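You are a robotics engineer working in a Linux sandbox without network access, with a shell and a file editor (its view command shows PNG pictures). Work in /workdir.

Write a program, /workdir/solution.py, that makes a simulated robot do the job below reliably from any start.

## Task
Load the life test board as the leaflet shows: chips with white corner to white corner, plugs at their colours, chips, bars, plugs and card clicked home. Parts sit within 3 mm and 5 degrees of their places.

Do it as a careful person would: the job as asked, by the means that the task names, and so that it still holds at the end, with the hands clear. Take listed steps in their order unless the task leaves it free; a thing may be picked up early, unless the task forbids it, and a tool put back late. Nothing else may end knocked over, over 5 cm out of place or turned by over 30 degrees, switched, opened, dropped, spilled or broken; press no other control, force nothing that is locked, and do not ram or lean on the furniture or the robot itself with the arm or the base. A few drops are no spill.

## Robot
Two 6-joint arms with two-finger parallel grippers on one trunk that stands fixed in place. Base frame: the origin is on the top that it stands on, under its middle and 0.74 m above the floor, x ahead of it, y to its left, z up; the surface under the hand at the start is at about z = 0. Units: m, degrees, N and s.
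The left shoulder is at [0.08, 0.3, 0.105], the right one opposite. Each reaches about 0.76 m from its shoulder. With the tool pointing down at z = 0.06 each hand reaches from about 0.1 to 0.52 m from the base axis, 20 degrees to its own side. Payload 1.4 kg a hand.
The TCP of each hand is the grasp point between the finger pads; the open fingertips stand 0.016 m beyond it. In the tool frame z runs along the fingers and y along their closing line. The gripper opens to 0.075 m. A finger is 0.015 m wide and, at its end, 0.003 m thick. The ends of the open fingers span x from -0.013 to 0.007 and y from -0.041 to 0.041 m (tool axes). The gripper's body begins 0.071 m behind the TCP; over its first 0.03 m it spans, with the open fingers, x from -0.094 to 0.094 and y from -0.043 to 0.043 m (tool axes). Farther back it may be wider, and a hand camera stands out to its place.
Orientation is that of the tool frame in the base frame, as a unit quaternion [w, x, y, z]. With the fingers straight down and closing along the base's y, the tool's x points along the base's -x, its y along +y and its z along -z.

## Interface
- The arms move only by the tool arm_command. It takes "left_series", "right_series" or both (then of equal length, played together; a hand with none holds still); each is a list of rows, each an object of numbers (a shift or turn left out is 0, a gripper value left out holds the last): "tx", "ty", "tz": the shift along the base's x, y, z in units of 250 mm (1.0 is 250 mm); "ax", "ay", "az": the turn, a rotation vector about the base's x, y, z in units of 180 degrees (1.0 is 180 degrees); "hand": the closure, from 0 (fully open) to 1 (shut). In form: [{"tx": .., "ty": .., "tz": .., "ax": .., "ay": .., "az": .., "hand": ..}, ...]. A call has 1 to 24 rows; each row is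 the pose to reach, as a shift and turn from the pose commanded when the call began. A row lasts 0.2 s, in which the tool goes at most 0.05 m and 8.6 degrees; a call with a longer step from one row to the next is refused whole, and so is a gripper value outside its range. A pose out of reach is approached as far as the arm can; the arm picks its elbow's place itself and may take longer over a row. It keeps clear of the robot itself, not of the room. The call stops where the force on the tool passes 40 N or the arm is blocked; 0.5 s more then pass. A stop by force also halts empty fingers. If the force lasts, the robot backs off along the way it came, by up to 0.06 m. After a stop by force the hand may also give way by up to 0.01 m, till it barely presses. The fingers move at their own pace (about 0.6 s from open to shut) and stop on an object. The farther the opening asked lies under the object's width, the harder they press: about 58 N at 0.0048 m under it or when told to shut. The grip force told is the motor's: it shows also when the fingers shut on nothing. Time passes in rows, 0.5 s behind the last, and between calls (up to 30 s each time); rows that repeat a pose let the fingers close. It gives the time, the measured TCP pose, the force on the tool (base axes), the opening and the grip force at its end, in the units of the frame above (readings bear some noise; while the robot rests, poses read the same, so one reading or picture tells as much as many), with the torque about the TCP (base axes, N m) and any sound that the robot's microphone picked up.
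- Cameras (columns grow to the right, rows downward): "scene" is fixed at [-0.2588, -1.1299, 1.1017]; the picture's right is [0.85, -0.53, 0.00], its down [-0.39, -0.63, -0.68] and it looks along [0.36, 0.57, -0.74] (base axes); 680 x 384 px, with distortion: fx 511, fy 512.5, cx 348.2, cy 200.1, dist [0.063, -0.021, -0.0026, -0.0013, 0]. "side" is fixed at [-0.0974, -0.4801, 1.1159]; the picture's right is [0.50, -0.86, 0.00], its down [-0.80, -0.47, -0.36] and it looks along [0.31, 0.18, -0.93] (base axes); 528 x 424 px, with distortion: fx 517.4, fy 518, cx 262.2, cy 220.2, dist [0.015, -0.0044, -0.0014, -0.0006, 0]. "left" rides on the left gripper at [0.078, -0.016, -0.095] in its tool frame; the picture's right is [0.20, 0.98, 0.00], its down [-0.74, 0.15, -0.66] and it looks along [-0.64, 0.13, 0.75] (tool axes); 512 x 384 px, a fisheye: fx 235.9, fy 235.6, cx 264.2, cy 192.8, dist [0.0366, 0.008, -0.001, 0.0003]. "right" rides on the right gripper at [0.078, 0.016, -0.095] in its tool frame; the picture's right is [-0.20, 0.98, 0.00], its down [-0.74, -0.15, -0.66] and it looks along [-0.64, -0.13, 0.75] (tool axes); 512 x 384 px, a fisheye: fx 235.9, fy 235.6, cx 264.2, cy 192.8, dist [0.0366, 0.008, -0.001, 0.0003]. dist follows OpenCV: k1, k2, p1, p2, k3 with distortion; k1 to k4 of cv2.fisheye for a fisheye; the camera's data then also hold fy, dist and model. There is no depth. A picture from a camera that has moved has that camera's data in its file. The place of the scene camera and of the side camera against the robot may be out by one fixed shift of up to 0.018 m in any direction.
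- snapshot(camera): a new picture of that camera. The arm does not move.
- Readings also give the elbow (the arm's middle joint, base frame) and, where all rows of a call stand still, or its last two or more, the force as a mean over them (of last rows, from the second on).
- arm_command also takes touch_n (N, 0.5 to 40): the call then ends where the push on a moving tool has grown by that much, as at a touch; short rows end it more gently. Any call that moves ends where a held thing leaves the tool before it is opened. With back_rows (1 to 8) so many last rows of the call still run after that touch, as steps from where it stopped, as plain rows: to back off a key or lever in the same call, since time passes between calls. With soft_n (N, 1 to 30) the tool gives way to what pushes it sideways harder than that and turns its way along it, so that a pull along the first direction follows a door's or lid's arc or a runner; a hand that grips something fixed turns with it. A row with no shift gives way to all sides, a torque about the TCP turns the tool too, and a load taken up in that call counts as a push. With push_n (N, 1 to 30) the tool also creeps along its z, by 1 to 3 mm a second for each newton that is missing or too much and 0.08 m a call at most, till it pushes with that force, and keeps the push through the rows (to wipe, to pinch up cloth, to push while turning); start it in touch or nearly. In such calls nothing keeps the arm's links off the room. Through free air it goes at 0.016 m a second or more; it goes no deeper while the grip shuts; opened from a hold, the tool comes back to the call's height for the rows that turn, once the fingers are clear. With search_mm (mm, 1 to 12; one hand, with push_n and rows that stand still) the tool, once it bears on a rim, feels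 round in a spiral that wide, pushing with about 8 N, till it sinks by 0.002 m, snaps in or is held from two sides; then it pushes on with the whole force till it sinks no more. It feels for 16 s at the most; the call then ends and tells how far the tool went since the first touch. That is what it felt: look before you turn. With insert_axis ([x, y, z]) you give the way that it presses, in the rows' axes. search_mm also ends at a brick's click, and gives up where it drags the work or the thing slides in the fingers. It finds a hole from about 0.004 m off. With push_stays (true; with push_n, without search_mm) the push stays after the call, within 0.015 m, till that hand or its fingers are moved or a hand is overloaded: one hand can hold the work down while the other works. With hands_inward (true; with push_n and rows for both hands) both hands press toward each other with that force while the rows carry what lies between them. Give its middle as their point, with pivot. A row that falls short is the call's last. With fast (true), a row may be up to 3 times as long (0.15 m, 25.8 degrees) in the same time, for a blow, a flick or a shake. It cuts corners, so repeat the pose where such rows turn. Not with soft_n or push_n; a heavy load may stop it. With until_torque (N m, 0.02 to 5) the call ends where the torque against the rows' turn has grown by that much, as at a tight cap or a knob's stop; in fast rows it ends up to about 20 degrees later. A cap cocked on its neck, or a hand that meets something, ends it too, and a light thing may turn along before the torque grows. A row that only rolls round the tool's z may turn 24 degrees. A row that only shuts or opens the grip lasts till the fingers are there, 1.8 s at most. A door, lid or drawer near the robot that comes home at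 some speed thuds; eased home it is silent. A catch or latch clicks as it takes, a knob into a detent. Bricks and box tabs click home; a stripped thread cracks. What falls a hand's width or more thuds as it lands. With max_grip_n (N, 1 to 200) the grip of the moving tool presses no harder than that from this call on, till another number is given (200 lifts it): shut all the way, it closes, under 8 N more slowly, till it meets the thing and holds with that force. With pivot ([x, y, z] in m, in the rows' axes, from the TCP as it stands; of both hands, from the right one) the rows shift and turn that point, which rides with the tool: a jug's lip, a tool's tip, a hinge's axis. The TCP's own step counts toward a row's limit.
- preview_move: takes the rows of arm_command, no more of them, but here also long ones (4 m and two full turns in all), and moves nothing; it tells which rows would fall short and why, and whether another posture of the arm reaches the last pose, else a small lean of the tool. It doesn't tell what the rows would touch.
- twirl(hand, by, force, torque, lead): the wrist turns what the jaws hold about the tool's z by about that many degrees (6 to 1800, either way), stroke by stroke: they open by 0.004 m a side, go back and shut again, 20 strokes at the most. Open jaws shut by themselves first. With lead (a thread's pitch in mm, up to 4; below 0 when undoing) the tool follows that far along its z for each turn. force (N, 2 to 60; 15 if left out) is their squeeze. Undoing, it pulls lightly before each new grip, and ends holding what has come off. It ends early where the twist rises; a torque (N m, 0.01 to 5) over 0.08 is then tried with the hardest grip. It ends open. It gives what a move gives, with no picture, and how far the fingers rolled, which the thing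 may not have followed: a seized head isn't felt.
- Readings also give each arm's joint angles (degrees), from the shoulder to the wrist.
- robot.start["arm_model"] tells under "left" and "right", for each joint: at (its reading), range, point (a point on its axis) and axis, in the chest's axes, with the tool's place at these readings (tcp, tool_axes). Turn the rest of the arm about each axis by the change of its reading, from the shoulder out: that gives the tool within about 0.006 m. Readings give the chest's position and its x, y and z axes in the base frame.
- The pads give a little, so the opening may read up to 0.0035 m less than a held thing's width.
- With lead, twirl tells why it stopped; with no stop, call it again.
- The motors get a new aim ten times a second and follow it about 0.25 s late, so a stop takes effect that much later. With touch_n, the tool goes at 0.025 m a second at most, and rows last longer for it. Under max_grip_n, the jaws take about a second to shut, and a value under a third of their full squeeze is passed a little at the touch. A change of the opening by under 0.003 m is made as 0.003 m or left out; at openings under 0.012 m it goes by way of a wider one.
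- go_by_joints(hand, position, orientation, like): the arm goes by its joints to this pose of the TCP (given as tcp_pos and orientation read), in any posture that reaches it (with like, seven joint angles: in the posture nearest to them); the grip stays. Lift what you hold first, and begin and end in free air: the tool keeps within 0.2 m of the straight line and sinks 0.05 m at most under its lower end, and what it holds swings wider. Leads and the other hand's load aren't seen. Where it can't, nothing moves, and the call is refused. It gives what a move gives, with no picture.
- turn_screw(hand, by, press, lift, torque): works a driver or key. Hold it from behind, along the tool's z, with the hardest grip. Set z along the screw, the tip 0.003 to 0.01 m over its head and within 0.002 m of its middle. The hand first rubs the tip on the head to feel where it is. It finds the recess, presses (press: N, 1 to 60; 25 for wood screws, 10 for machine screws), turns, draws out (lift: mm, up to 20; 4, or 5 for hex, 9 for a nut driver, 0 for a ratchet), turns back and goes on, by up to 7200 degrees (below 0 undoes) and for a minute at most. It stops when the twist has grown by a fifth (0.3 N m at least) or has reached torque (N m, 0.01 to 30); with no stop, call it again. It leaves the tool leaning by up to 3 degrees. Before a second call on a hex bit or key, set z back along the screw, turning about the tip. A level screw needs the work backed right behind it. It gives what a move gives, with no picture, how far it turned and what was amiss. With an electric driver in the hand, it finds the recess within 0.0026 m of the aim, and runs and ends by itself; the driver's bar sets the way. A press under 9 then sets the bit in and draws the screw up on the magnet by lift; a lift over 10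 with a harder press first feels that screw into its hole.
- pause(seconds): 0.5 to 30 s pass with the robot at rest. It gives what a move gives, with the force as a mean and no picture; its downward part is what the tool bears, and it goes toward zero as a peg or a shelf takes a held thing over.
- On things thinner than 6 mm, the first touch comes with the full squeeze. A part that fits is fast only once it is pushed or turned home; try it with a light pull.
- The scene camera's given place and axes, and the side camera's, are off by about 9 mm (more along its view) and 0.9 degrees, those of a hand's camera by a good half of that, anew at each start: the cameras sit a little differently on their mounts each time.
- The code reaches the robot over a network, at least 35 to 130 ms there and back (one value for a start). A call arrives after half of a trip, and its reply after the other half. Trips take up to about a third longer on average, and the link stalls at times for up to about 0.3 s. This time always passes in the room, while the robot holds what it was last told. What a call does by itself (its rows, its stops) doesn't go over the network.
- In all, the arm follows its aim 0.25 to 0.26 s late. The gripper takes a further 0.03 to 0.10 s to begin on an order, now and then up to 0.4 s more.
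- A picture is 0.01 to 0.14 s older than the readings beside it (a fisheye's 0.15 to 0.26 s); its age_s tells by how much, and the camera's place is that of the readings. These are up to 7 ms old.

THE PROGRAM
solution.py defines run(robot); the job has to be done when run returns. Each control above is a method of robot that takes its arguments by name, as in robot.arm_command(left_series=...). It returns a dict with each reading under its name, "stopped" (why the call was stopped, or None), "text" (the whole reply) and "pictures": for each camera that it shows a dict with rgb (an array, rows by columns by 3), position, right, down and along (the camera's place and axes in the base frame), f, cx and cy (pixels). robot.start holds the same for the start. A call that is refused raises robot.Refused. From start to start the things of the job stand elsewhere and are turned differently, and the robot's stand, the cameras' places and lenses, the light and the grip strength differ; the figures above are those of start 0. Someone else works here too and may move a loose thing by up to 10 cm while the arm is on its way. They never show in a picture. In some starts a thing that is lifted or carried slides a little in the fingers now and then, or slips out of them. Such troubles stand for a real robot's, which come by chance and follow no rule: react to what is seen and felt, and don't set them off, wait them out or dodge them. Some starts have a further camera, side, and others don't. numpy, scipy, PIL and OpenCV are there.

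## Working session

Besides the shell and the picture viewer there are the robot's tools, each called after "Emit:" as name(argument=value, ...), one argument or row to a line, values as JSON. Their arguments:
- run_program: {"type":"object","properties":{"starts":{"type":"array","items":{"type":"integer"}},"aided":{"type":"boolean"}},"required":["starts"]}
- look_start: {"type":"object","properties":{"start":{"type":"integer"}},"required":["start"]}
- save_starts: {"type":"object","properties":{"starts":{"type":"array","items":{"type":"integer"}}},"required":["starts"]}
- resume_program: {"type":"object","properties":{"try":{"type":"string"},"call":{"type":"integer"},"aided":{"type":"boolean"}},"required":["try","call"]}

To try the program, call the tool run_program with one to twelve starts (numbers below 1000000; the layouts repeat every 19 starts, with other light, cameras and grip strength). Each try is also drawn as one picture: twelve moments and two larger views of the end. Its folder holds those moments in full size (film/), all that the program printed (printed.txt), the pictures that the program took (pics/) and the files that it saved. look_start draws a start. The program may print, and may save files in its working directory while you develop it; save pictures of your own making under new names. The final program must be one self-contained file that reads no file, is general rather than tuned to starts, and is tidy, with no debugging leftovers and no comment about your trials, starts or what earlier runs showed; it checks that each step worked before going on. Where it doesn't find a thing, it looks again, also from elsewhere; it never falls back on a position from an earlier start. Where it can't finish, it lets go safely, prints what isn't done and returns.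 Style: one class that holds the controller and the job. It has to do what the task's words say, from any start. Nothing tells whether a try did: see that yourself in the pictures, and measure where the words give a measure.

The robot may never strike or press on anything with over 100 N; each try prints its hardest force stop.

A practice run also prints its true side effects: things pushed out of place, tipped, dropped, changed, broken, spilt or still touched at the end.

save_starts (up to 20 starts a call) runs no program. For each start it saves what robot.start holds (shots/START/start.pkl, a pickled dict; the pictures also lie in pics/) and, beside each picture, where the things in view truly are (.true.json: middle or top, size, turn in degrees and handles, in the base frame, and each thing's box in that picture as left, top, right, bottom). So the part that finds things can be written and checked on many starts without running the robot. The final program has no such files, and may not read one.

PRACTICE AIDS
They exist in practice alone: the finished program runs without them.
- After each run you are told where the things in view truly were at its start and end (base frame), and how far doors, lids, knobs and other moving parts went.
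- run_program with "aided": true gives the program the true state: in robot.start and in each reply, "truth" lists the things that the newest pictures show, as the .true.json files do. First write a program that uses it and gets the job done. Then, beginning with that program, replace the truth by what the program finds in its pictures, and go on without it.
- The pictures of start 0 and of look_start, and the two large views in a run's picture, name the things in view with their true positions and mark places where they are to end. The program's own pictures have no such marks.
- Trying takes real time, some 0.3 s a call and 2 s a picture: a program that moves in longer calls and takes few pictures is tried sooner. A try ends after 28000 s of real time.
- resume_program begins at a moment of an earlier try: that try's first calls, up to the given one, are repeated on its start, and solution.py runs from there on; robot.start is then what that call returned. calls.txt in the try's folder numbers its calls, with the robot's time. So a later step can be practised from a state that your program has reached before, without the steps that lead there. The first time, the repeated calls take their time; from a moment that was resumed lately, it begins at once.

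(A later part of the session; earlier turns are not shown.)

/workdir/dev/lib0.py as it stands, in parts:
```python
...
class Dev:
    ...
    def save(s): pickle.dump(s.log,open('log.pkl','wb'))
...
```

```bash
cd /workdir && cat dev/trace.py | cut -c1-260; cat tmp/a5.py | cut -c1-200; cat mk.sh; for r in 039_start200 039_start204 039_start190; do echo == $r; sed -n '/DROP pattern card/,$p' runs/$r/trace.txt | grep -v "glide\|labels\| parts \|survey" | cut -c1-150 | sed -n 10,32p; done
```

```text
import pickle,time,traceback,sys,functools
np.set_printoptions(precision=2,suppress=True,linewidth=200,legacy='1.25')
LOG=open('trace.txt','a',buffering=1);CALLS=[];TRUTH={}
def say(*a): print(re.sub(' +',' ',' '.join(map(str,a))).replace('[ ','[').replace(' ]',']'),file=LOG)
class Rec:
    def __init__(s,r): s.r=r;s.start=r.start;s.Refused=r.Refused;s.n=0;s.t=0;s.f=open('calls.pkl','wb');pickle.dump(dict(r.start),s.f)
    def __getattr__(s,name):
        def call(**k):
            s.n+=1
            try: o=getattr(s.r,name)(**k)
            except s.Refused as e: say('  REFUSED',name,e);pickle.dump((name,k,str(e)),s.f);raise
            TRUTH.update({t['name']+str(t.get('id','')):t for t in o.get('truth') or []});pickle.dump((name,k,o),s.f);s.f.flush();s.t=o.get('t',s.t)
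            extra={x:y for x,y in o.items() if not x.startswith(('left_','right_','chest')) and 'joints allow' not in x and x not in('t','text','pictures','truth','stops so far') and y}
            if extra and name!='preview_move': say(f'  #{s.n} {name}',extra)
            return o
        return call
def tw(m): t=to_twist(m);return np.r_[t[:3]/MM,t[3:]/DEG].round(1)
def wrap(name,after):
    f=getattr(BoardLoader,name)
    def g(self,*a,**k):
        o=f(self,*a,**k);m=after(self,o,*a,**k)
        if m is not None: say(f'#{self.robot.n} t{self.robot.t:.0f} {name}',m)
        return o
    setattr(BoardLoader,name,g)
def where(p): return f"({p[0,3]*1000:.0f},{p[1,3]*1000:.0f},{p[2,3]*1000:.0f},y{np.arctan2(p[1,0],p[0,0])/DEG if abs(p[2,0])<.5 else np.arctan2(-p[0,1],p[1,1])/DEG:.0f}{'' if p[2,2]>.99 or abs(p[2,1])>.99 else ',UD' if p[2,2]<-.99 else ',SIDE' if abs(p[2,0])>.
def tilt(T): return round(np.arccos(np.clip(-T[2,2],-1,1))/DEG)
wrap('survey',lambda J,o,*a,**k:f"board {where(J.board)} leaflet {where(J.leaflet)} "+' '.join(f"{p.kind.name[:3]}{where(p.place)}{p.score:.2f}" for p in J.parts)+f"\n labels {J.labels.ravel()} terms {J.arms[0].terms} {J.arms[1].terms}")
wrap('plan',lambda J,m,p:f"{p.kind.name} {where(p.place)} price inf left"+' held '*bool(J.holder()) if not m else f"{p.kind.name} {where(p.place)} price {m.price:.1f} {m.arm.side} "+('held' if J.holder() else f"skew{apart(m.start,m.grip)[1]:.0f} open{m.opening
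wrap('refind',lambda J,o,v,p,s=0:f"moved {o[1]/MM:.1f} {where(o[0])} dz{(o[0]-p.place)[2,3]/MM:.1f} {p.score:.2f}")
wrap('fit_held',lambda J,o,v,*a:f"{tw(inverse(v.arm.held.first_sight)@v.arm.held.sight)} w{J.opening(v.arm):.1f} m{LAST[0].matched:.2f}")
wrap('over_seat',lambda J,o,a,s:f"{tw(o[1])} m{LAST[0].matched:.2f}")
wrap('touch_down',lambda J,o,a,s,d:f"{a.held.kind.name[:8]} {'RIM' if d[0,3]==0.0035 else tw(d)[[0,1,5]]} {tw(o[1]@shift(z=-a.held.kind.mouth))}")
wrap('check_seated',lambda J,o,a,p:f"{p.kind.name} {tw(inverse(o)@J.tool(a)@a.mount@LAST[0].place)} m{LAST[0].matched:.2f}")
import pickle,zlib,io
def _ids(): return {id(k):i for i,k in enumerate(KINDS)}
def dump_state(J):
    f=io.BytesIO();p=pickle.Pickler(f);ids=_ids();p.persistent_id=lambda o:ids.get(id(o))
    d={k:v for k,v in J.__dict__.items() if k not in('robot',)}
    d['reading']={k:v for k,v in d['reading'].items() if k!='pictures'}
    p.dump(d);return zlib.compress(f.getvalue(),1)
STATES=open('states.pkl','wb')
for _n in('plan','travel','make_fast'):
    def _mk(f):
        def g(self,*a,**k):
            self.args=a;pickle.dump((self.robot.n,dump_state(self)),STATES);STATES.flush();return f(self,*a,**k)
        return g
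    setattr(BoardLoader,_n,_mk(getattr(BoardLoader,_n)))
wrap('push',lambda J,o,a,t,p,f:f"{f}N off {((J.tool(a)-t)[:3,3]/MM).round(1)} F {J.reading[a.side+'_wrist_force']}")
wrap('glide',lambda J,o,a,g,*r,free=True:f"{'free' if free else 'touch'} off {((J.tool(a)-g)[:3,3]/MM).round(1)} rot {tw(inverse(g)@J.tool(a))[3:]} F {J.reading[a.side+'_wrist_force']}")
_rec=BoardLoader.recover
def recover(self):
    e=sys.exc_info();say(f'#{self.robot.n} TROUBLE',repr(e[1])[:200],'<',' '.join(f.name for f in traceback.extract_tb(e[2]) if f.name!='g'));_rec(self)
BoardLoader.recover=recover
LAST=[None];_fit=fit
def fit(*a,**k):
    LAST[0]=_fit(*a,**k);return LAST[0]
def run(robot):
    J=BoardLoader(Rec(robot))
    try: J.do_job()
    except Exception: say('CRASH',traceback.format_exc()[-700:].replace('\n','|'));print('CRASH')
    say('END cpu',round(time.process_time()),'MB',__import__('resource').getrusage(0).ru_maxrss>>10,'missing',[J.missing(k) for k in KINDS])
SKIP=[]
_load=BoardLoader.load
BoardLoader.load=lambda J,k: True if k.name in SKIP else (_load(J,k) or bool(SKIP))
wrap('plan_shove',lambda J,m,p:f"{p.kind.name} {m and (m.arm.side,tilt(m.start),(m.stroke[:2,3]/MM).round())}")
exec(open('pre.py').read()); exec(open('dev/state.py').read())
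for a in sys.argv[1:]:
    run,n,ki=a.split(':');J=load_state(run,int(n));p=J.loose(KINDS[int(ki)])[0];t=time.time();m=J.plan(p);print(a,m and m.awkward,(middle_of(p)/MM).round(),J.setbacks)
    for _ in range(3):
        t=time.time();s=J.plan_shove(p)
        if s: q=motors_for(s.arm,s.start)[0];print('  ',s.arm.side,(s.stroke[:2,3]/MM).round(),q.round(),'own',(self_room(s.arm,q[None],finger_skin(4))/MM).round(),round(time.time()-t,1))
#!/bin/bash
# mk.sh [dev file] [extra line]: builds solution.py
cd /workdir; cat src/[a-y]_*.py > solution.py
if [ -n "$1" ]; then sed -i "s/move = Record(arm=/move = Record(price=total.min(), arm=/" solution.py; cat "$1" >> solution.py; echo "$2" >> solution.py; else cat src/z_*.py >> solution.py; fi
python -m py_compile solution.py
== 039_start200
#1749 t2768 refind moved 1.3 (289,-489,4,y-180,SIDE) dz0.5 0.59
#1753 TROUBLE Trouble("the part isn't where it was") < load step pick refind
#1822 t2856 plan pattern card (289,-490,3,y180,SIDE) price 19.9 right skew0 open62 w44 tilt 52>35 to (256,-335,18,y90) seat
#1827 t2875 refind moved 2.4 (289,-488,4,y-180,SIDE) dz0.4 0.58
#1831 TROUBLE Trouble("the part isn't where it was") < load step pick refind
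#1832 t2881 plan pattern card (413,-1076,3,y123,SIDE) price inf left
#1832 t2881 plan_shove pattern card None
#1900 t2963 plan pattern card (289,-490,3,y180,SIDE) price 26.2 right skew0 open62 w44 tilt 52>35 to (256,-335,18,y90) seat
#1905 t2981 refind moved 2.6 (290,-488,4,y-180,SIDE) dz0.2 0.56
#1909 TROUBLE Trouble("the part isn't where it was") < load step pick refind
#1978 t3068 plan pattern card (289,-490,3,y180,SIDE) price 19.4 right skew0 open62 w44 tilt 52>35 to (256,-335,18,y90) seat
#1983 t3083 refind moved 2.3 (290,-489,4,y-180,SIDE) dz0.8 0.60
#1987 TROUBLE Trouble("the part isn't where it was") < load step pick refind
END cpu 779 MB 367 missing [0, 1, 0, 0, 0, 0, 1]
== 039_start204
#2817 t4078 plan pattern card (231,13,10,y-45,LEAN) price 26.4 right held w44 tilt 36>30 to (225,-77,3,y-90,SIDE) spot
#2820 t4081 fit_held [-1.3 0.6 -0.2 2. 1.7 -0.9] w42.8 m0.70
#2827 t4089 plan pattern card (225,-77,3,y-90,SIDE) price 17.9 right skew0 open54 w44 tilt 31>55 to (206,66,18,y90) seat
#2832 t4098 refind moved 5.5 (226,-73,4,y-88,SIDE) dz0.9 0.79
#2836 t4101 refind moved 0.8 (225,-73,4,y-88,SIDE) dz0.4 0.77
#2843 t4107 fit_held [0.6 -0.3 0.2 -0.1 -0.8 0.] w42.8 m0.69
#2843 t4107 plan pattern card (225,-72,3,y-88,SIDE) price 16.6 right held w44 tilt 32>54 to (206,66,18,y90) seat
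#2847 t4115 fit_held [-1.4 -0.6 -0.2 -0.7 1.8 1.] w42.8 m0.61
#2847 t4115 over_seat [-9.2 3. 60.6 0.6 3.2 0.8] m0.61
#2851 t4119 fit_held [-1.2 -0.4 -0.1 -0.4 1.9 0.2] w42.8 m0.59
#2851 t4119 over_seat [-0.8 0.8 19. 0.4 0.2 -1.] m0.59
#2856 t4124 fit_held [-0.9 -0.4 0.4 -0.6 1.3 -0.3] w42.8 m0.39
#2856 t4124 over_seat [9. 1.7 8.3 -0.7 -1.8 -0.7] m0.39
#2856 t4124 touch_down pattern RIM [9.4 1.5 -1.7 -0.7 -1.8 -0.7]
#2859 t4126 fit_held [-0.8 -0.4 0.3 -0.5 1.4 -0.2] w42.8 m0.47
#2859 t4126 over_seat [7.1 3.2 11.4 -0.3 -1.1 -0.4] m0.47
#2867 t4134 fit_held [-0.9 -0.3 0.4 -0.4 1.5 -0.3] w42.8 m0.66
#2867 t4134 over_seat [7.9 2.3 9.9 -0.5 -1. 0.1] m0.66
#2867 t4134 touch_down pattern RIM [8.1 2.2 -0.1 -0.5 -1. 0.1]
#2870 t4136 fit_held [-0.9 -0.3 0.4 -0.4 1.5 -0.3] w42.8 m0.38
#2870 t4136 over_seat [5.6 3.4 13.6 0.1 -0.1 0.1] m0.38
#2875 t4141 fit_held [-0.9 -0.3 0.4 -0.4 1.5 -0.3] w42.8 m0.56
#2875 t4141 over_seat [2. 1. 10.1 -0.4 -0.8 0.1] m0.56
== 039_start190
#1709 t2678 refind moved 4.2 (378,-673,3,y117,LEAN) dz-0.8 0.71
#1713 t2681 refind moved 2.1 (377,-671,3,y117,LEAN) dz-0.6 0.74
#1720 t2688 fit_held [-2.5 0. -1.8 -0.6 1.9 -0.3] w43.1 m0.63
#1720 t2688 plan pattern card (377,-671,3,y117,SIDE) price 26.2 right held w44 tilt 30>30 to (281,24,3,y-60,SIDE) spot
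#1724 t2697 fit_held [-2.6 0.2 -1.5 -0.2 2. 0.1] w43.1 m0.63
#1730 t2704 plan pattern card (281,24,3,y-60,SIDE) price 24.1 right skew0 open54 w44 tilt 38>48 to (257,-484,18,y-90) seat
#1735 t2713 refind moved 4.1 (282,27,5,y-62,SIDE) dz1.4 0.82
#1739 t2717 refind moved 2.0 (280,28,4,y-62,SIDE) dz0.9 0.79
#1746 t2724 fit_held [-0.8 -0.3 0.1 -0.4 0.4 0.1] w43.1 m0.62
#1746 t2724 plan pattern card (280,28,3,y-62,SIDE) price 17.1 right held w44 tilt 38>49 to (257,-484,18,y-90) seat
#1749 t2731 fit_held [-2.7 -0.5 1.4 -0.3 -1.7 0.1] w43.1 m0.57
#1749 t2731 over_seat [-7.3 0. 66.6 -0.5 -2. -0.] m0.57
#1753 t2735 fit_held [-4.5 -0.6 0.8 -0.4 2. 0.] w43.1 m0.41
#1753 t2735 over_seat [30.3 -3.5 15.7 0.4 5.9 1.] m0.41
#1761 TROUBLE Trouble("the board isn't seen") < load step insert enter gauge touch_down over_seat see_board
#1762 t2746 plan pattern card (280,28,3,y-62,SIDE) price 32.2 right held w44 tilt 36>36 to (281,24,3,y-60,SIDE) spot
#1765 t2753 fit_held [-0.7 -0.1 0.1 -0.2 0.1 0.2] w43.1 m0.64
#1771 t2760 plan pattern card (281,24,3,y-60,SIDE) price 24.4 right skew0 open62 w44 tilt 38>48 to (257,-484,18,y-90) seat
#1774 t2762 refind moved 2.4 (280,24,5,y-60,SIDE) dz1.2 0.83
#1778 t2766 refind moved 1.7 (278,25,4,y-60,SIDE) dz0.8 0.80
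#1785 t2773 fit_held [0.1 0.4 1.1 0.1 0.7 0.2] w43.1 m0.64
#1785 t2773 plan pattern card (278,25,3,y-60,SIDE) price 10.7 right held w44 tilt 38>49 to (257,-484,18,y-90) seat
 #1786 arm_command {'stopped': 'stopped in row 7 (right hand): the held thing left the tool; the commanded pose is now the measured one', 'stopped in 
```

Emit:
run_program(
  starts=[236,252,253,258,262,260],
)

```text
start 236: the program ran to its end; ended at 864 s after 761 calls; force stops 0; side effects: none; picture: runs/049_start236/film.png
truly, at the start (base frame, m): heat sink middle [0.339, 0.07, 0.013], turned 21.0 degrees; heat sink middle [0.195, 0.083, 0.013], turned 79.0 degrees; heat sink middle [0.346, -0.187, 0.013], turned -141.0 degrees; ceramic chip middle [0.162, -0.022, 0.017], turned -106.0 degrees; clamp bar middle [0.352, -0.535, 0.006], turned -159.0 degrees; red load plug middle [0.098, -0.68, 0.018], turned -115.0 degrees; ceramic chip middle [0.14, -0.094, 0.017], turned -106.0 degrees; clamp bar middle [0.322, -0.623, 0.006], turned -103.0 degrees; yellow load plug middle [0.146, -0.581, 0.018], turned -115.0 degrees; ceramic chip middle [0.119, -0.165, 0.017], turned -106.0 degrees; clamp bar middle [0.477, -0.601, 0.006], turned -33.0 degrees; white load plug middle [0.111, -0.508, 0.007], turned 154.0 degrees; pattern card middle [0.241, -0.562, 0.032], turned -97.0 degrees; board leaflet middle [0.575, -0.273, 0.133], turned -77.0 degrees; card block middle [0.242, -0.56, 0.007], turned -97.0 degrees; chip stand middle [0.14, -0.094, 0.006], turned -106.0 degrees
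truly, at the end (base frame, m): heat sink middle [0.255, -0.35, 0.045], turned -90.0 degrees; heat sink middle [0.256, -0.43, 0.045], turned 90.0 degrees; heat sink middle [0.256, -0.27, 0.045], turned -90.0 degrees; ceramic chip middle [0.256, -0.27, 0.028], turned -90.0 degrees; clamp bar middle [0.256, -0.35, 0.064], turned -90.0 degrees; red load plug middle [0.189, -0.27, 0.033], turned 90.0 degrees; ceramic chip middle [0.256, -0.35, 0.028], turned -90.0 degrees; clamp bar middle [0.256, -0.27, 0.064], turned -90.0 degrees; yellow load plug middle [0.189, -0.35, 0.033], turned -90.0 degrees; ceramic chip middle [0.256, -0.43, 0.028], turned -90.0 degrees; clamp bar middle [0.256, -0.43, 0.064], turned -90.0 degrees; white load plug middle [0.19, -0.43, 0.032], turned -89.0 degrees; pattern card middle [0.256, -0.484, 0.046], turned -90.0 degrees; plug carrier middle [0.121, -0.63, 0.005], turned -115.0 degrees; card block middle [0.239, -0.561, 0.007], turned -97.0 degrees

start 252: the program ran to its end; ended at 1128 s after 837 calls; force stops 0; side effects: none; picture: runs/049_start252/film.png
truly, at the start (base frame, m): heat sink middle [0.049, 0.087, 0.013], turned -150.0 degrees; heat sink middle [0.077, -0.143, 0.013], turned -113.0 degrees; heat sink middle [0.453, 0.211, 0.013], turned 146.0 degrees; ceramic chip middle [0.185, -0.082, 0.017], turned 33.0 degrees; clamp bar middle [0.54, 0.508, 0.006], turned 32.0 degrees; red load plug middle [0.67, 0.279, 0.007], turned -143.0 degrees; ceramic chip middle [0.248, -0.041, 0.017], turned 33.0 degrees; clamp bar middle [0.549, 0.584, 0.006], turned 38.0 degrees; yellow load plug middle [0.581, 0.323, 0.007], turned 118.0 degrees; ceramic chip middle [0.311, 0.0, 0.017], turned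 33.0 degrees; clamp bar middle [0.633, 0.58, 0.006], turned 56.0 degrees; white load plug middle [0.664, 0.356, 0.007], turned -149.0 degrees; pattern card middle [0.494, 0.444, 0.032], turned 67.0 degrees; card block middle [0.493, 0.443, 0.007], turned 67.0 degrees; plug carrier middle [0.605, 0.435, 0.005], turned 45.0 degrees; chip stand middle [0.248, -0.041, 0.006], turned 33.0 degrees
truly, at the end (base frame, m): heat sink middle [0.405, 0.344, 0.045], turned -135.0 degrees; heat sink middle [0.293, 0.23, 0.045], turned 45.0 degrees; heat sink middle [0.35, 0.287, 0.045], turned 45.0 degrees; ceramic chip middle [0.349, 0.287, 0.028], turned 45.0 degrees; clamp bar middle [0.406, 0.344, 0.064], turned 45.0 degrees; red load plug middle [0.34, 0.183, 0.032], turned 45.0 degrees; ceramic chip middle [0.406, 0.344, 0.028], turned 45.0 degrees; clamp bar middle [0.293, 0.231, 0.064], turned -135.0 degrees; yellow load plug middle [0.397, 0.24, 0.032], turned 45.0 degrees; ceramic chip middle [0.293, 0.231, 0.028], turned 45.0 degrees; clamp bar middle [0.349, 0.287, 0.064], turned 45.0 degrees; white load plug middle [0.454, 0.296, 0.032], turned 45.0 degrees; pattern card middle [0.444, 0.383, 0.046], turned 44.0 degrees; card block middle [0.492, 0.443, 0.007], turned 67.0 degrees; board leaflet middle [0.221, 0.589, 0.133], turned 24.0 degrees; plug carrier middle [0.605, 0.435, 0.005], turned 45.0 degrees

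start 253: the program ran to its end; ended at 1121 s after 835 calls; force stops 0; side effects: none; picture: runs/049_start253/film.png
truly, at the start (base frame, m): heat sink middle [0.368, 0.386, 0.013], turned -139.0 degrees; heat sink middle [0.314, 0.227, 0.013], turned -84.0 degrees; heat sink middle [0.378, -0.048, 0.013], turned -69.0 degrees; ceramic chip middle [0.177, 0.187, 0.017], turned -118.0 degrees; clamp bar middle [0.39, -0.215, 0.006], turned -99.0 degrees; red load plug middle [0.249, -0.404, 0.007], turned -116.0 degrees; ceramic chip middle [0.141, 0.121, 0.017], turned -118.0 degrees; clamp bar middle [0.412, -0.296, 0.006], turned -36.0 degrees; yellow load plug middle [0.137, -0.11, 0.007], turned -95.0 degrees; ceramic chip middle [0.106, 0.055, 0.017], turned -118.0 degrees; clamp bar middle [0.228, -0.5, 0.006], turned 97.0 degrees; white load plug middle [0.085, -0.171, 0.007], turned 29.0 degrees; pattern card middle [0.311, -0.28, 0.032], turned -72.0 degrees; card block middle [0.31, -0.279, 0.007], turned -72.0 degrees; plug carrier middle [0.18, -0.335, 0.005], turned -90.0 degrees; board leaflet middle [0.559, 0.037, 0.133], turned -89.0 degrees
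truly, at the end (base frame, m): heat sink middle [0.256, -0.05, 0.045], turned -90.0 degrees; heat sink middle [0.255, 0.03, 0.045], turned -90.0 degrees; heat sink middle [0.255, -0.13, 0.045], turned -90.0 degrees; ceramic chip middle [0.256, 0.03, 0.028], turned -90.0 degrees; clamp bar middle [0.256, -0.13, 0.064], turned -90.0 degrees; red load plug middle [0.19, 0.03, 0.032], turned -90.0 degrees; ceramic chip middle [0.256, -0.05, 0.028], turned -90.0 degrees; clamp bar middle [0.256, 0.03, 0.064], turned -90.0 degrees; yellow load plug middle [0.189, -0.05, 0.032], turned 90.0 degrees; ceramic chip middle [0.256, -0.13, 0.028], turned -90.0 degrees; clamp bar middle [0.256, -0.05, 0.064], turned 90.0 degrees; white load plug middle [0.189, -0.13, 0.032], turned 89.0 degrees; pattern card middle [0.256, -0.184, 0.047], turned 90.0 degrees

start 258: the program ran to its end; ended at 1178 s after 834 calls; force stops 0; side effects: none; picture: runs/049_start258/film.png
truly, at the start (base frame, m): heat sink middle [0.264, 0.476, 0.013], turned -95.0 degrees; heat sink middle [0.321, 0.673, 0.013], turned -119.0 degrees; heat sink middle [0.35, 0.358, 0.013], turned 3.0 degrees; ceramic chip middle [0.107, 0.595, 0.017], turned -80.0 degrees; clamp bar middle [0.214, -0.087, 0.006], turned -85.0 degrees; red load plug middle [0.013, -0.16, 0.007], turned -78.0 degrees; ceramic chip middle [0.12, 0.521, 0.017], turned -80.0 degrees; clamp bar middle [0.3, -0.166, 0.006], turned -99.0 degrees; yellow load plug middle [0.05, 0.138, 0.007], turned -96.0 degrees; ceramic chip middle [0.132, 0.447, 0.017], turned -80.0 degrees; clamp bar middle [0.248, -0.265, 0.006], turned -47.0 degrees; white load plug middle [0.057, -0.088, 0.007], turned 32.0 degrees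; pattern card middle [0.255, 0.003, 0.032], turned -72.0 degrees; board leaflet middle [0.525, 0.198, 0.133], turned -80.0 degrees; card block middle [0.255, 0.005, 0.007], turned -72.0 degrees; plug carrier middle [0.13, -0.085, 0.005], turned -90.0 degrees
truly, at the end (base frame, m): heat sink middle [0.205, 0.199, 0.045], turned -90.0 degrees; heat sink middle [0.205, 0.28, 0.045], turned 90.0 degrees; heat sink middle [0.205, 0.12, 0.045], turned 90.0 degrees; clamp bar middle [0.206, 0.2, 0.064], turned -90.0 degrees; red load plug middle [0.139, 0.28, 0.032], turned -90.0 degrees; clamp bar middle [0.206, 0.28, 0.064], turned 90.0 degrees; yellow load plug middle [0.139, 0.2, 0.032], turned 90.0 degrees; clamp bar middle [0.206, 0.12, 0.064], turned 90.0 degrees; white load plug middle [0.14, 0.12, 0.033], turned -90.0 degrees; pattern card middle [0.206, 0.066, 0.046], turned -90.0 degrees; chip stand middle [0.12, 0.521, 0.006], turned -80.0 degrees

start 262: the program ran to its end; ended at 1250 s after 914 calls; force stops 0; side effects: none; picture: runs/049_start262/film.png
truly, at the start (base frame, m): heat sink middle [0.38, 0.646, 0.013], turned -157.0 degrees; heat sink middle [0.324, 0.468, 0.013], turned -94.0 degrees; heat sink middle [0.008, 0.546, 0.013], turned 78.0 degrees; ceramic chip middle [0.152, 0.624, 0.017], turned -90.0 degrees; clamp bar middle [0.264, -0.074, 0.006], turned -96.0 degrees; red load plug middle [-0.014, -0.119, 0.007], turned 155.0 degrees; ceramic chip middle [0.152, 0.549, 0.017], turned -90.0 degrees; clamp bar middle [0.26, -0.144, 0.006], turned -62.0 degrees; yellow load plug middle [0.108, 0.004, 0.007], turned -91.0 degrees; ceramic chip middle [0.152, 0.474, 0.017], turned -90.0 degrees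; clamp bar middle [0.28, -0.237, 0.006], turned -15.0 degrees; white load plug middle [0.176, 0.025, 0.007], turned 95.0 degrees; pattern card middle [0.292, -0.024, 0.032], turned -91.0 degrees; board leaflet middle [0.509, 0.078, 0.133], turned -77.0 degrees; card block middle [0.292, -0.023, 0.007], turned -91.0 degrees; chip stand middle [0.152, 0.549, 0.006], turned -90.0 degrees
truly, at the end (base frame, m): heat sink middle [0.207, 0.121, 0.045], turned 90.0 degrees; heat sink middle [0.206, 0.28, 0.045], turned -90.0 degrees; heat sink middle [0.206, 0.2, 0.045], turned -90.0 degrees; ceramic chip middle [0.206, 0.28, 0.028], turned -90.0 degrees; clamp bar middle [0.206, 0.2, 0.064], turned -90.0 degrees; red load plug middle [0.139, 0.28, 0.032], turned 90.0 degrees; ceramic chip middle [0.206, 0.12, 0.028], turned -90.0 degrees; clamp bar middle [0.206, 0.28, 0.064], turned -90.0 degrees; yellow load plug middle [0.139, 0.2, 0.032], turned -90.0 degrees; clamp bar middle [0.206, 0.12, 0.064], turned 90.0 degrees; white load plug middle [0.139, 0.12, 0.032], turned -91.0 degrees; pattern card middle [0.206, 0.065, 0.046], turned -90.0 degrees; chip stand middle [0.152, 0.549, 0.006], turned -90.0 degrees

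start 260: the program ran to its end; ended at 816 s after 699 calls; force stops 0; side effects: none; picture: runs/049_start260/film.png
truly, at the start (base frame, m): heat sink middle [0.304, 0.174, 0.013], turned -12.0 degrees; heat sink middle [0.338, 0.027, 0.013], turned -93.0 degrees; heat sink middle [0.355, -0.115, 0.013], turned -163.0 degrees; ceramic chip middle [0.117, 0.173, 0.017], turned -94.0 degrees; clamp bar middle [0.445, -0.366, 0.006], turned 160.0 degrees; red load plug middle [0.177, -0.529, 0.018], turned -51.0 degrees; ceramic chip middle [0.113, 0.098, 0.017], turned -94.0 degrees; clamp bar middle [0.394, -0.462, 0.006], turned 178.0 degrees; yellow load plug middle [0.203, -0.385, 0.007], turned 100.0 degrees; ceramic chip middle [0.108, 0.023, 0.017], turned -94.0 degrees; clamp bar middle [0.348, -0.56, 0.006], turned 80.0 degrees; white load plug middle [0.143, -0.486, 0.018], turned -51.0 degrees; pattern card middle [0.28, -0.396, 0.032], turned -108.0 degrees; card block middle [0.28, -0.394, 0.007], turned -108.0 degrees; plug carrier middle [0.143, -0.486, 0.005], turned -51.0 degrees; chip stand middle [0.113, 0.098, 0.006], turned -94.0 degrees
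truly, at the end (base frame, m): heat sink middle [0.256, -0.2, 0.045], turned -90.0 degrees; heat sink middle [0.256, -0.28, 0.045], turned -90.0 degrees; heat sink middle [0.256, -0.119, 0.045], turned 90.0 degrees; ceramic chip middle [0.256, -0.12, 0.028], turned -90.0 degrees; clamp bar middle [0.256, -0.28, 0.064], turned -90.0 degrees; red load plug middle [0.189, -0.12, 0.032], turned 90.0 degrees; ceramic chip middle [0.256, -0.28, 0.028], turned -90.0 degrees; clamp bar middle [0.256, -0.2, 0.064], turned -90.0 degrees; yellow load plug middle [0.189, -0.2, 0.032], turned 90.0 degrees; ceramic chip middle [0.256, -0.2, 0.028], turned -91.0 degrees; clamp bar middle [0.256, -0.12, 0.064], turned 90.0 degrees; white load plug middle [0.189, -0.28, 0.033], turned -91.0 degrees; pattern card middle [0.256, -0.334, 0.046], turned -90.0 degrees; plug carrier middle [0.142, -0.486, 0.005], turned -51.0 degrees
```

```bash
cd /workdir && md5sum solution.py; for d in runs/049_*; do echo "$d printed:[$(head -3 $d/printed.txt)] scene pics: $(ls $d/pics | grep scene.png | tr '\n' ' ')"; done; python - <<'E'
from PIL import Image
import numpy as np,glob
out=[]
for r in ('049_start258','049_start262'):
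    fs=[f for f in sorted(glob.glob(f'runs/{r}/pics/*t.png'),key=lambda f:int(f.split('/')[-1].split('_')[0])) if int(f.split('/')[-1].split('_')[0])>100]
    def blue(f):
        a=np.asarray(Image.open(f).convert('RGB')).astype(int)[110:220,220:320];return ((a[...,2]>a[...,0]*1.6+8)).mean()
    i=next(i for i,f in enumerate(fs) if blue(f)>.3)
    out+=[fs[i-1],fs[i+3],fs[i+11]]
print(out)
W=Image.new('RGB',(1536,768))
for i,f in enumerate(out): W.paste(Image.open(f),((i%3)*512,(i//3)*384))
W.save('tmp/chk.png')
E
```

```text
c8ee8e359530b6c4f6abe1dd508932f1  solution.py
runs/049_start236 printed:[] scene pics: 000_scene.png 086_scene.png 
runs/049_start252 printed:[] scene pics: 000_scene.png 076_scene.png 
runs/049_start253 printed:[] scene pics: 000_scene.png 086_scene.png 
runs/049_start258 printed:[] scene pics: 000_scene.png 086_scene.png 
runs/049_start260 printed:[] scene pics: 000_scene.png 086_scene.png 
runs/049_start262 printed:[] scene pics: 000_scene.png 086_scene.png 
['runs/049_start258/pics/252_left.png', 'runs/049_start258/pics/281_left.png', 'runs/049_start258/pics/317_left.png', 'runs/049_start262/pics/274_left.png', 'runs/049_start262/pics/303_left.png', 'runs/049_start262/pics/340_left.png']
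```

View /workdir/tmp/chk.png

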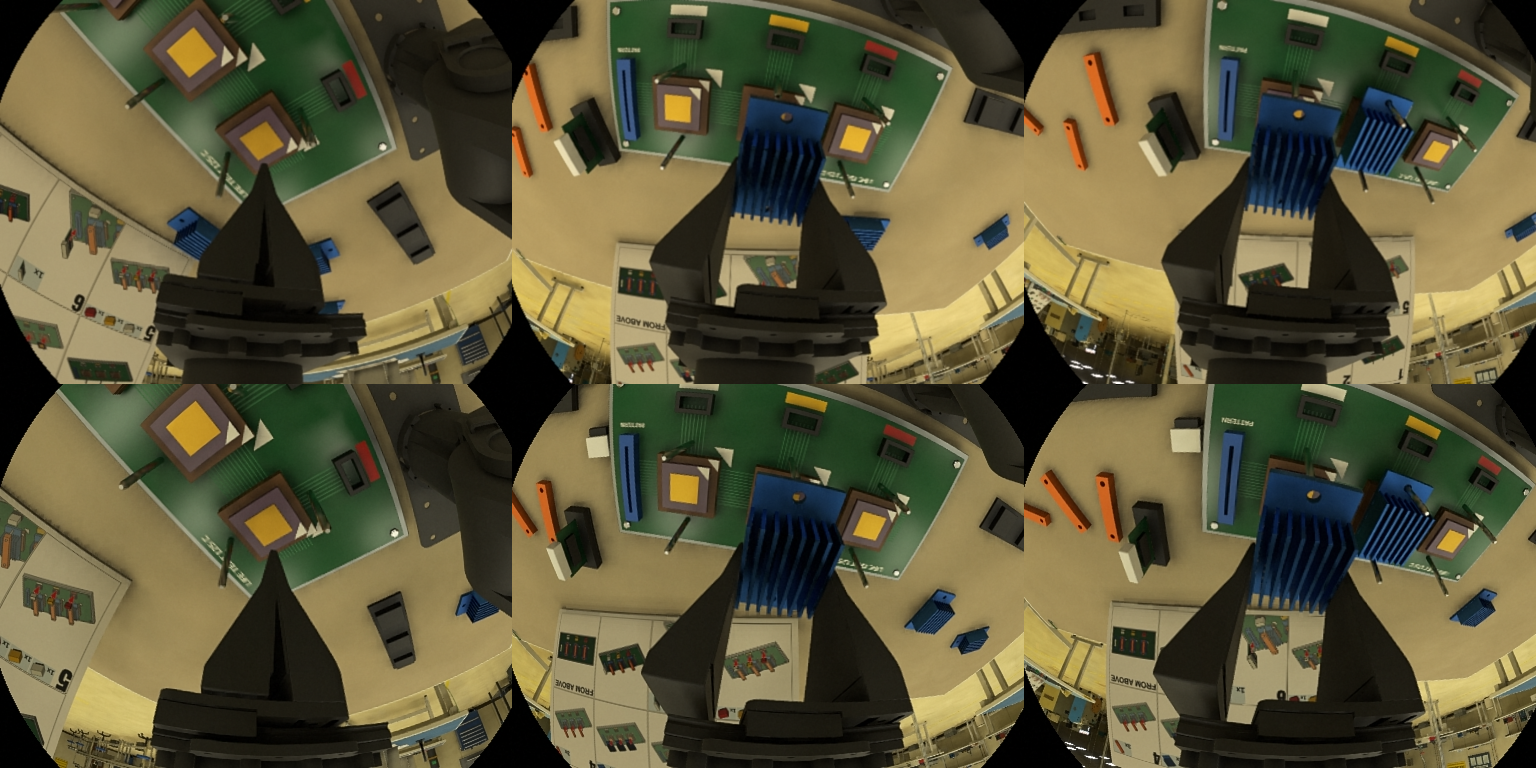

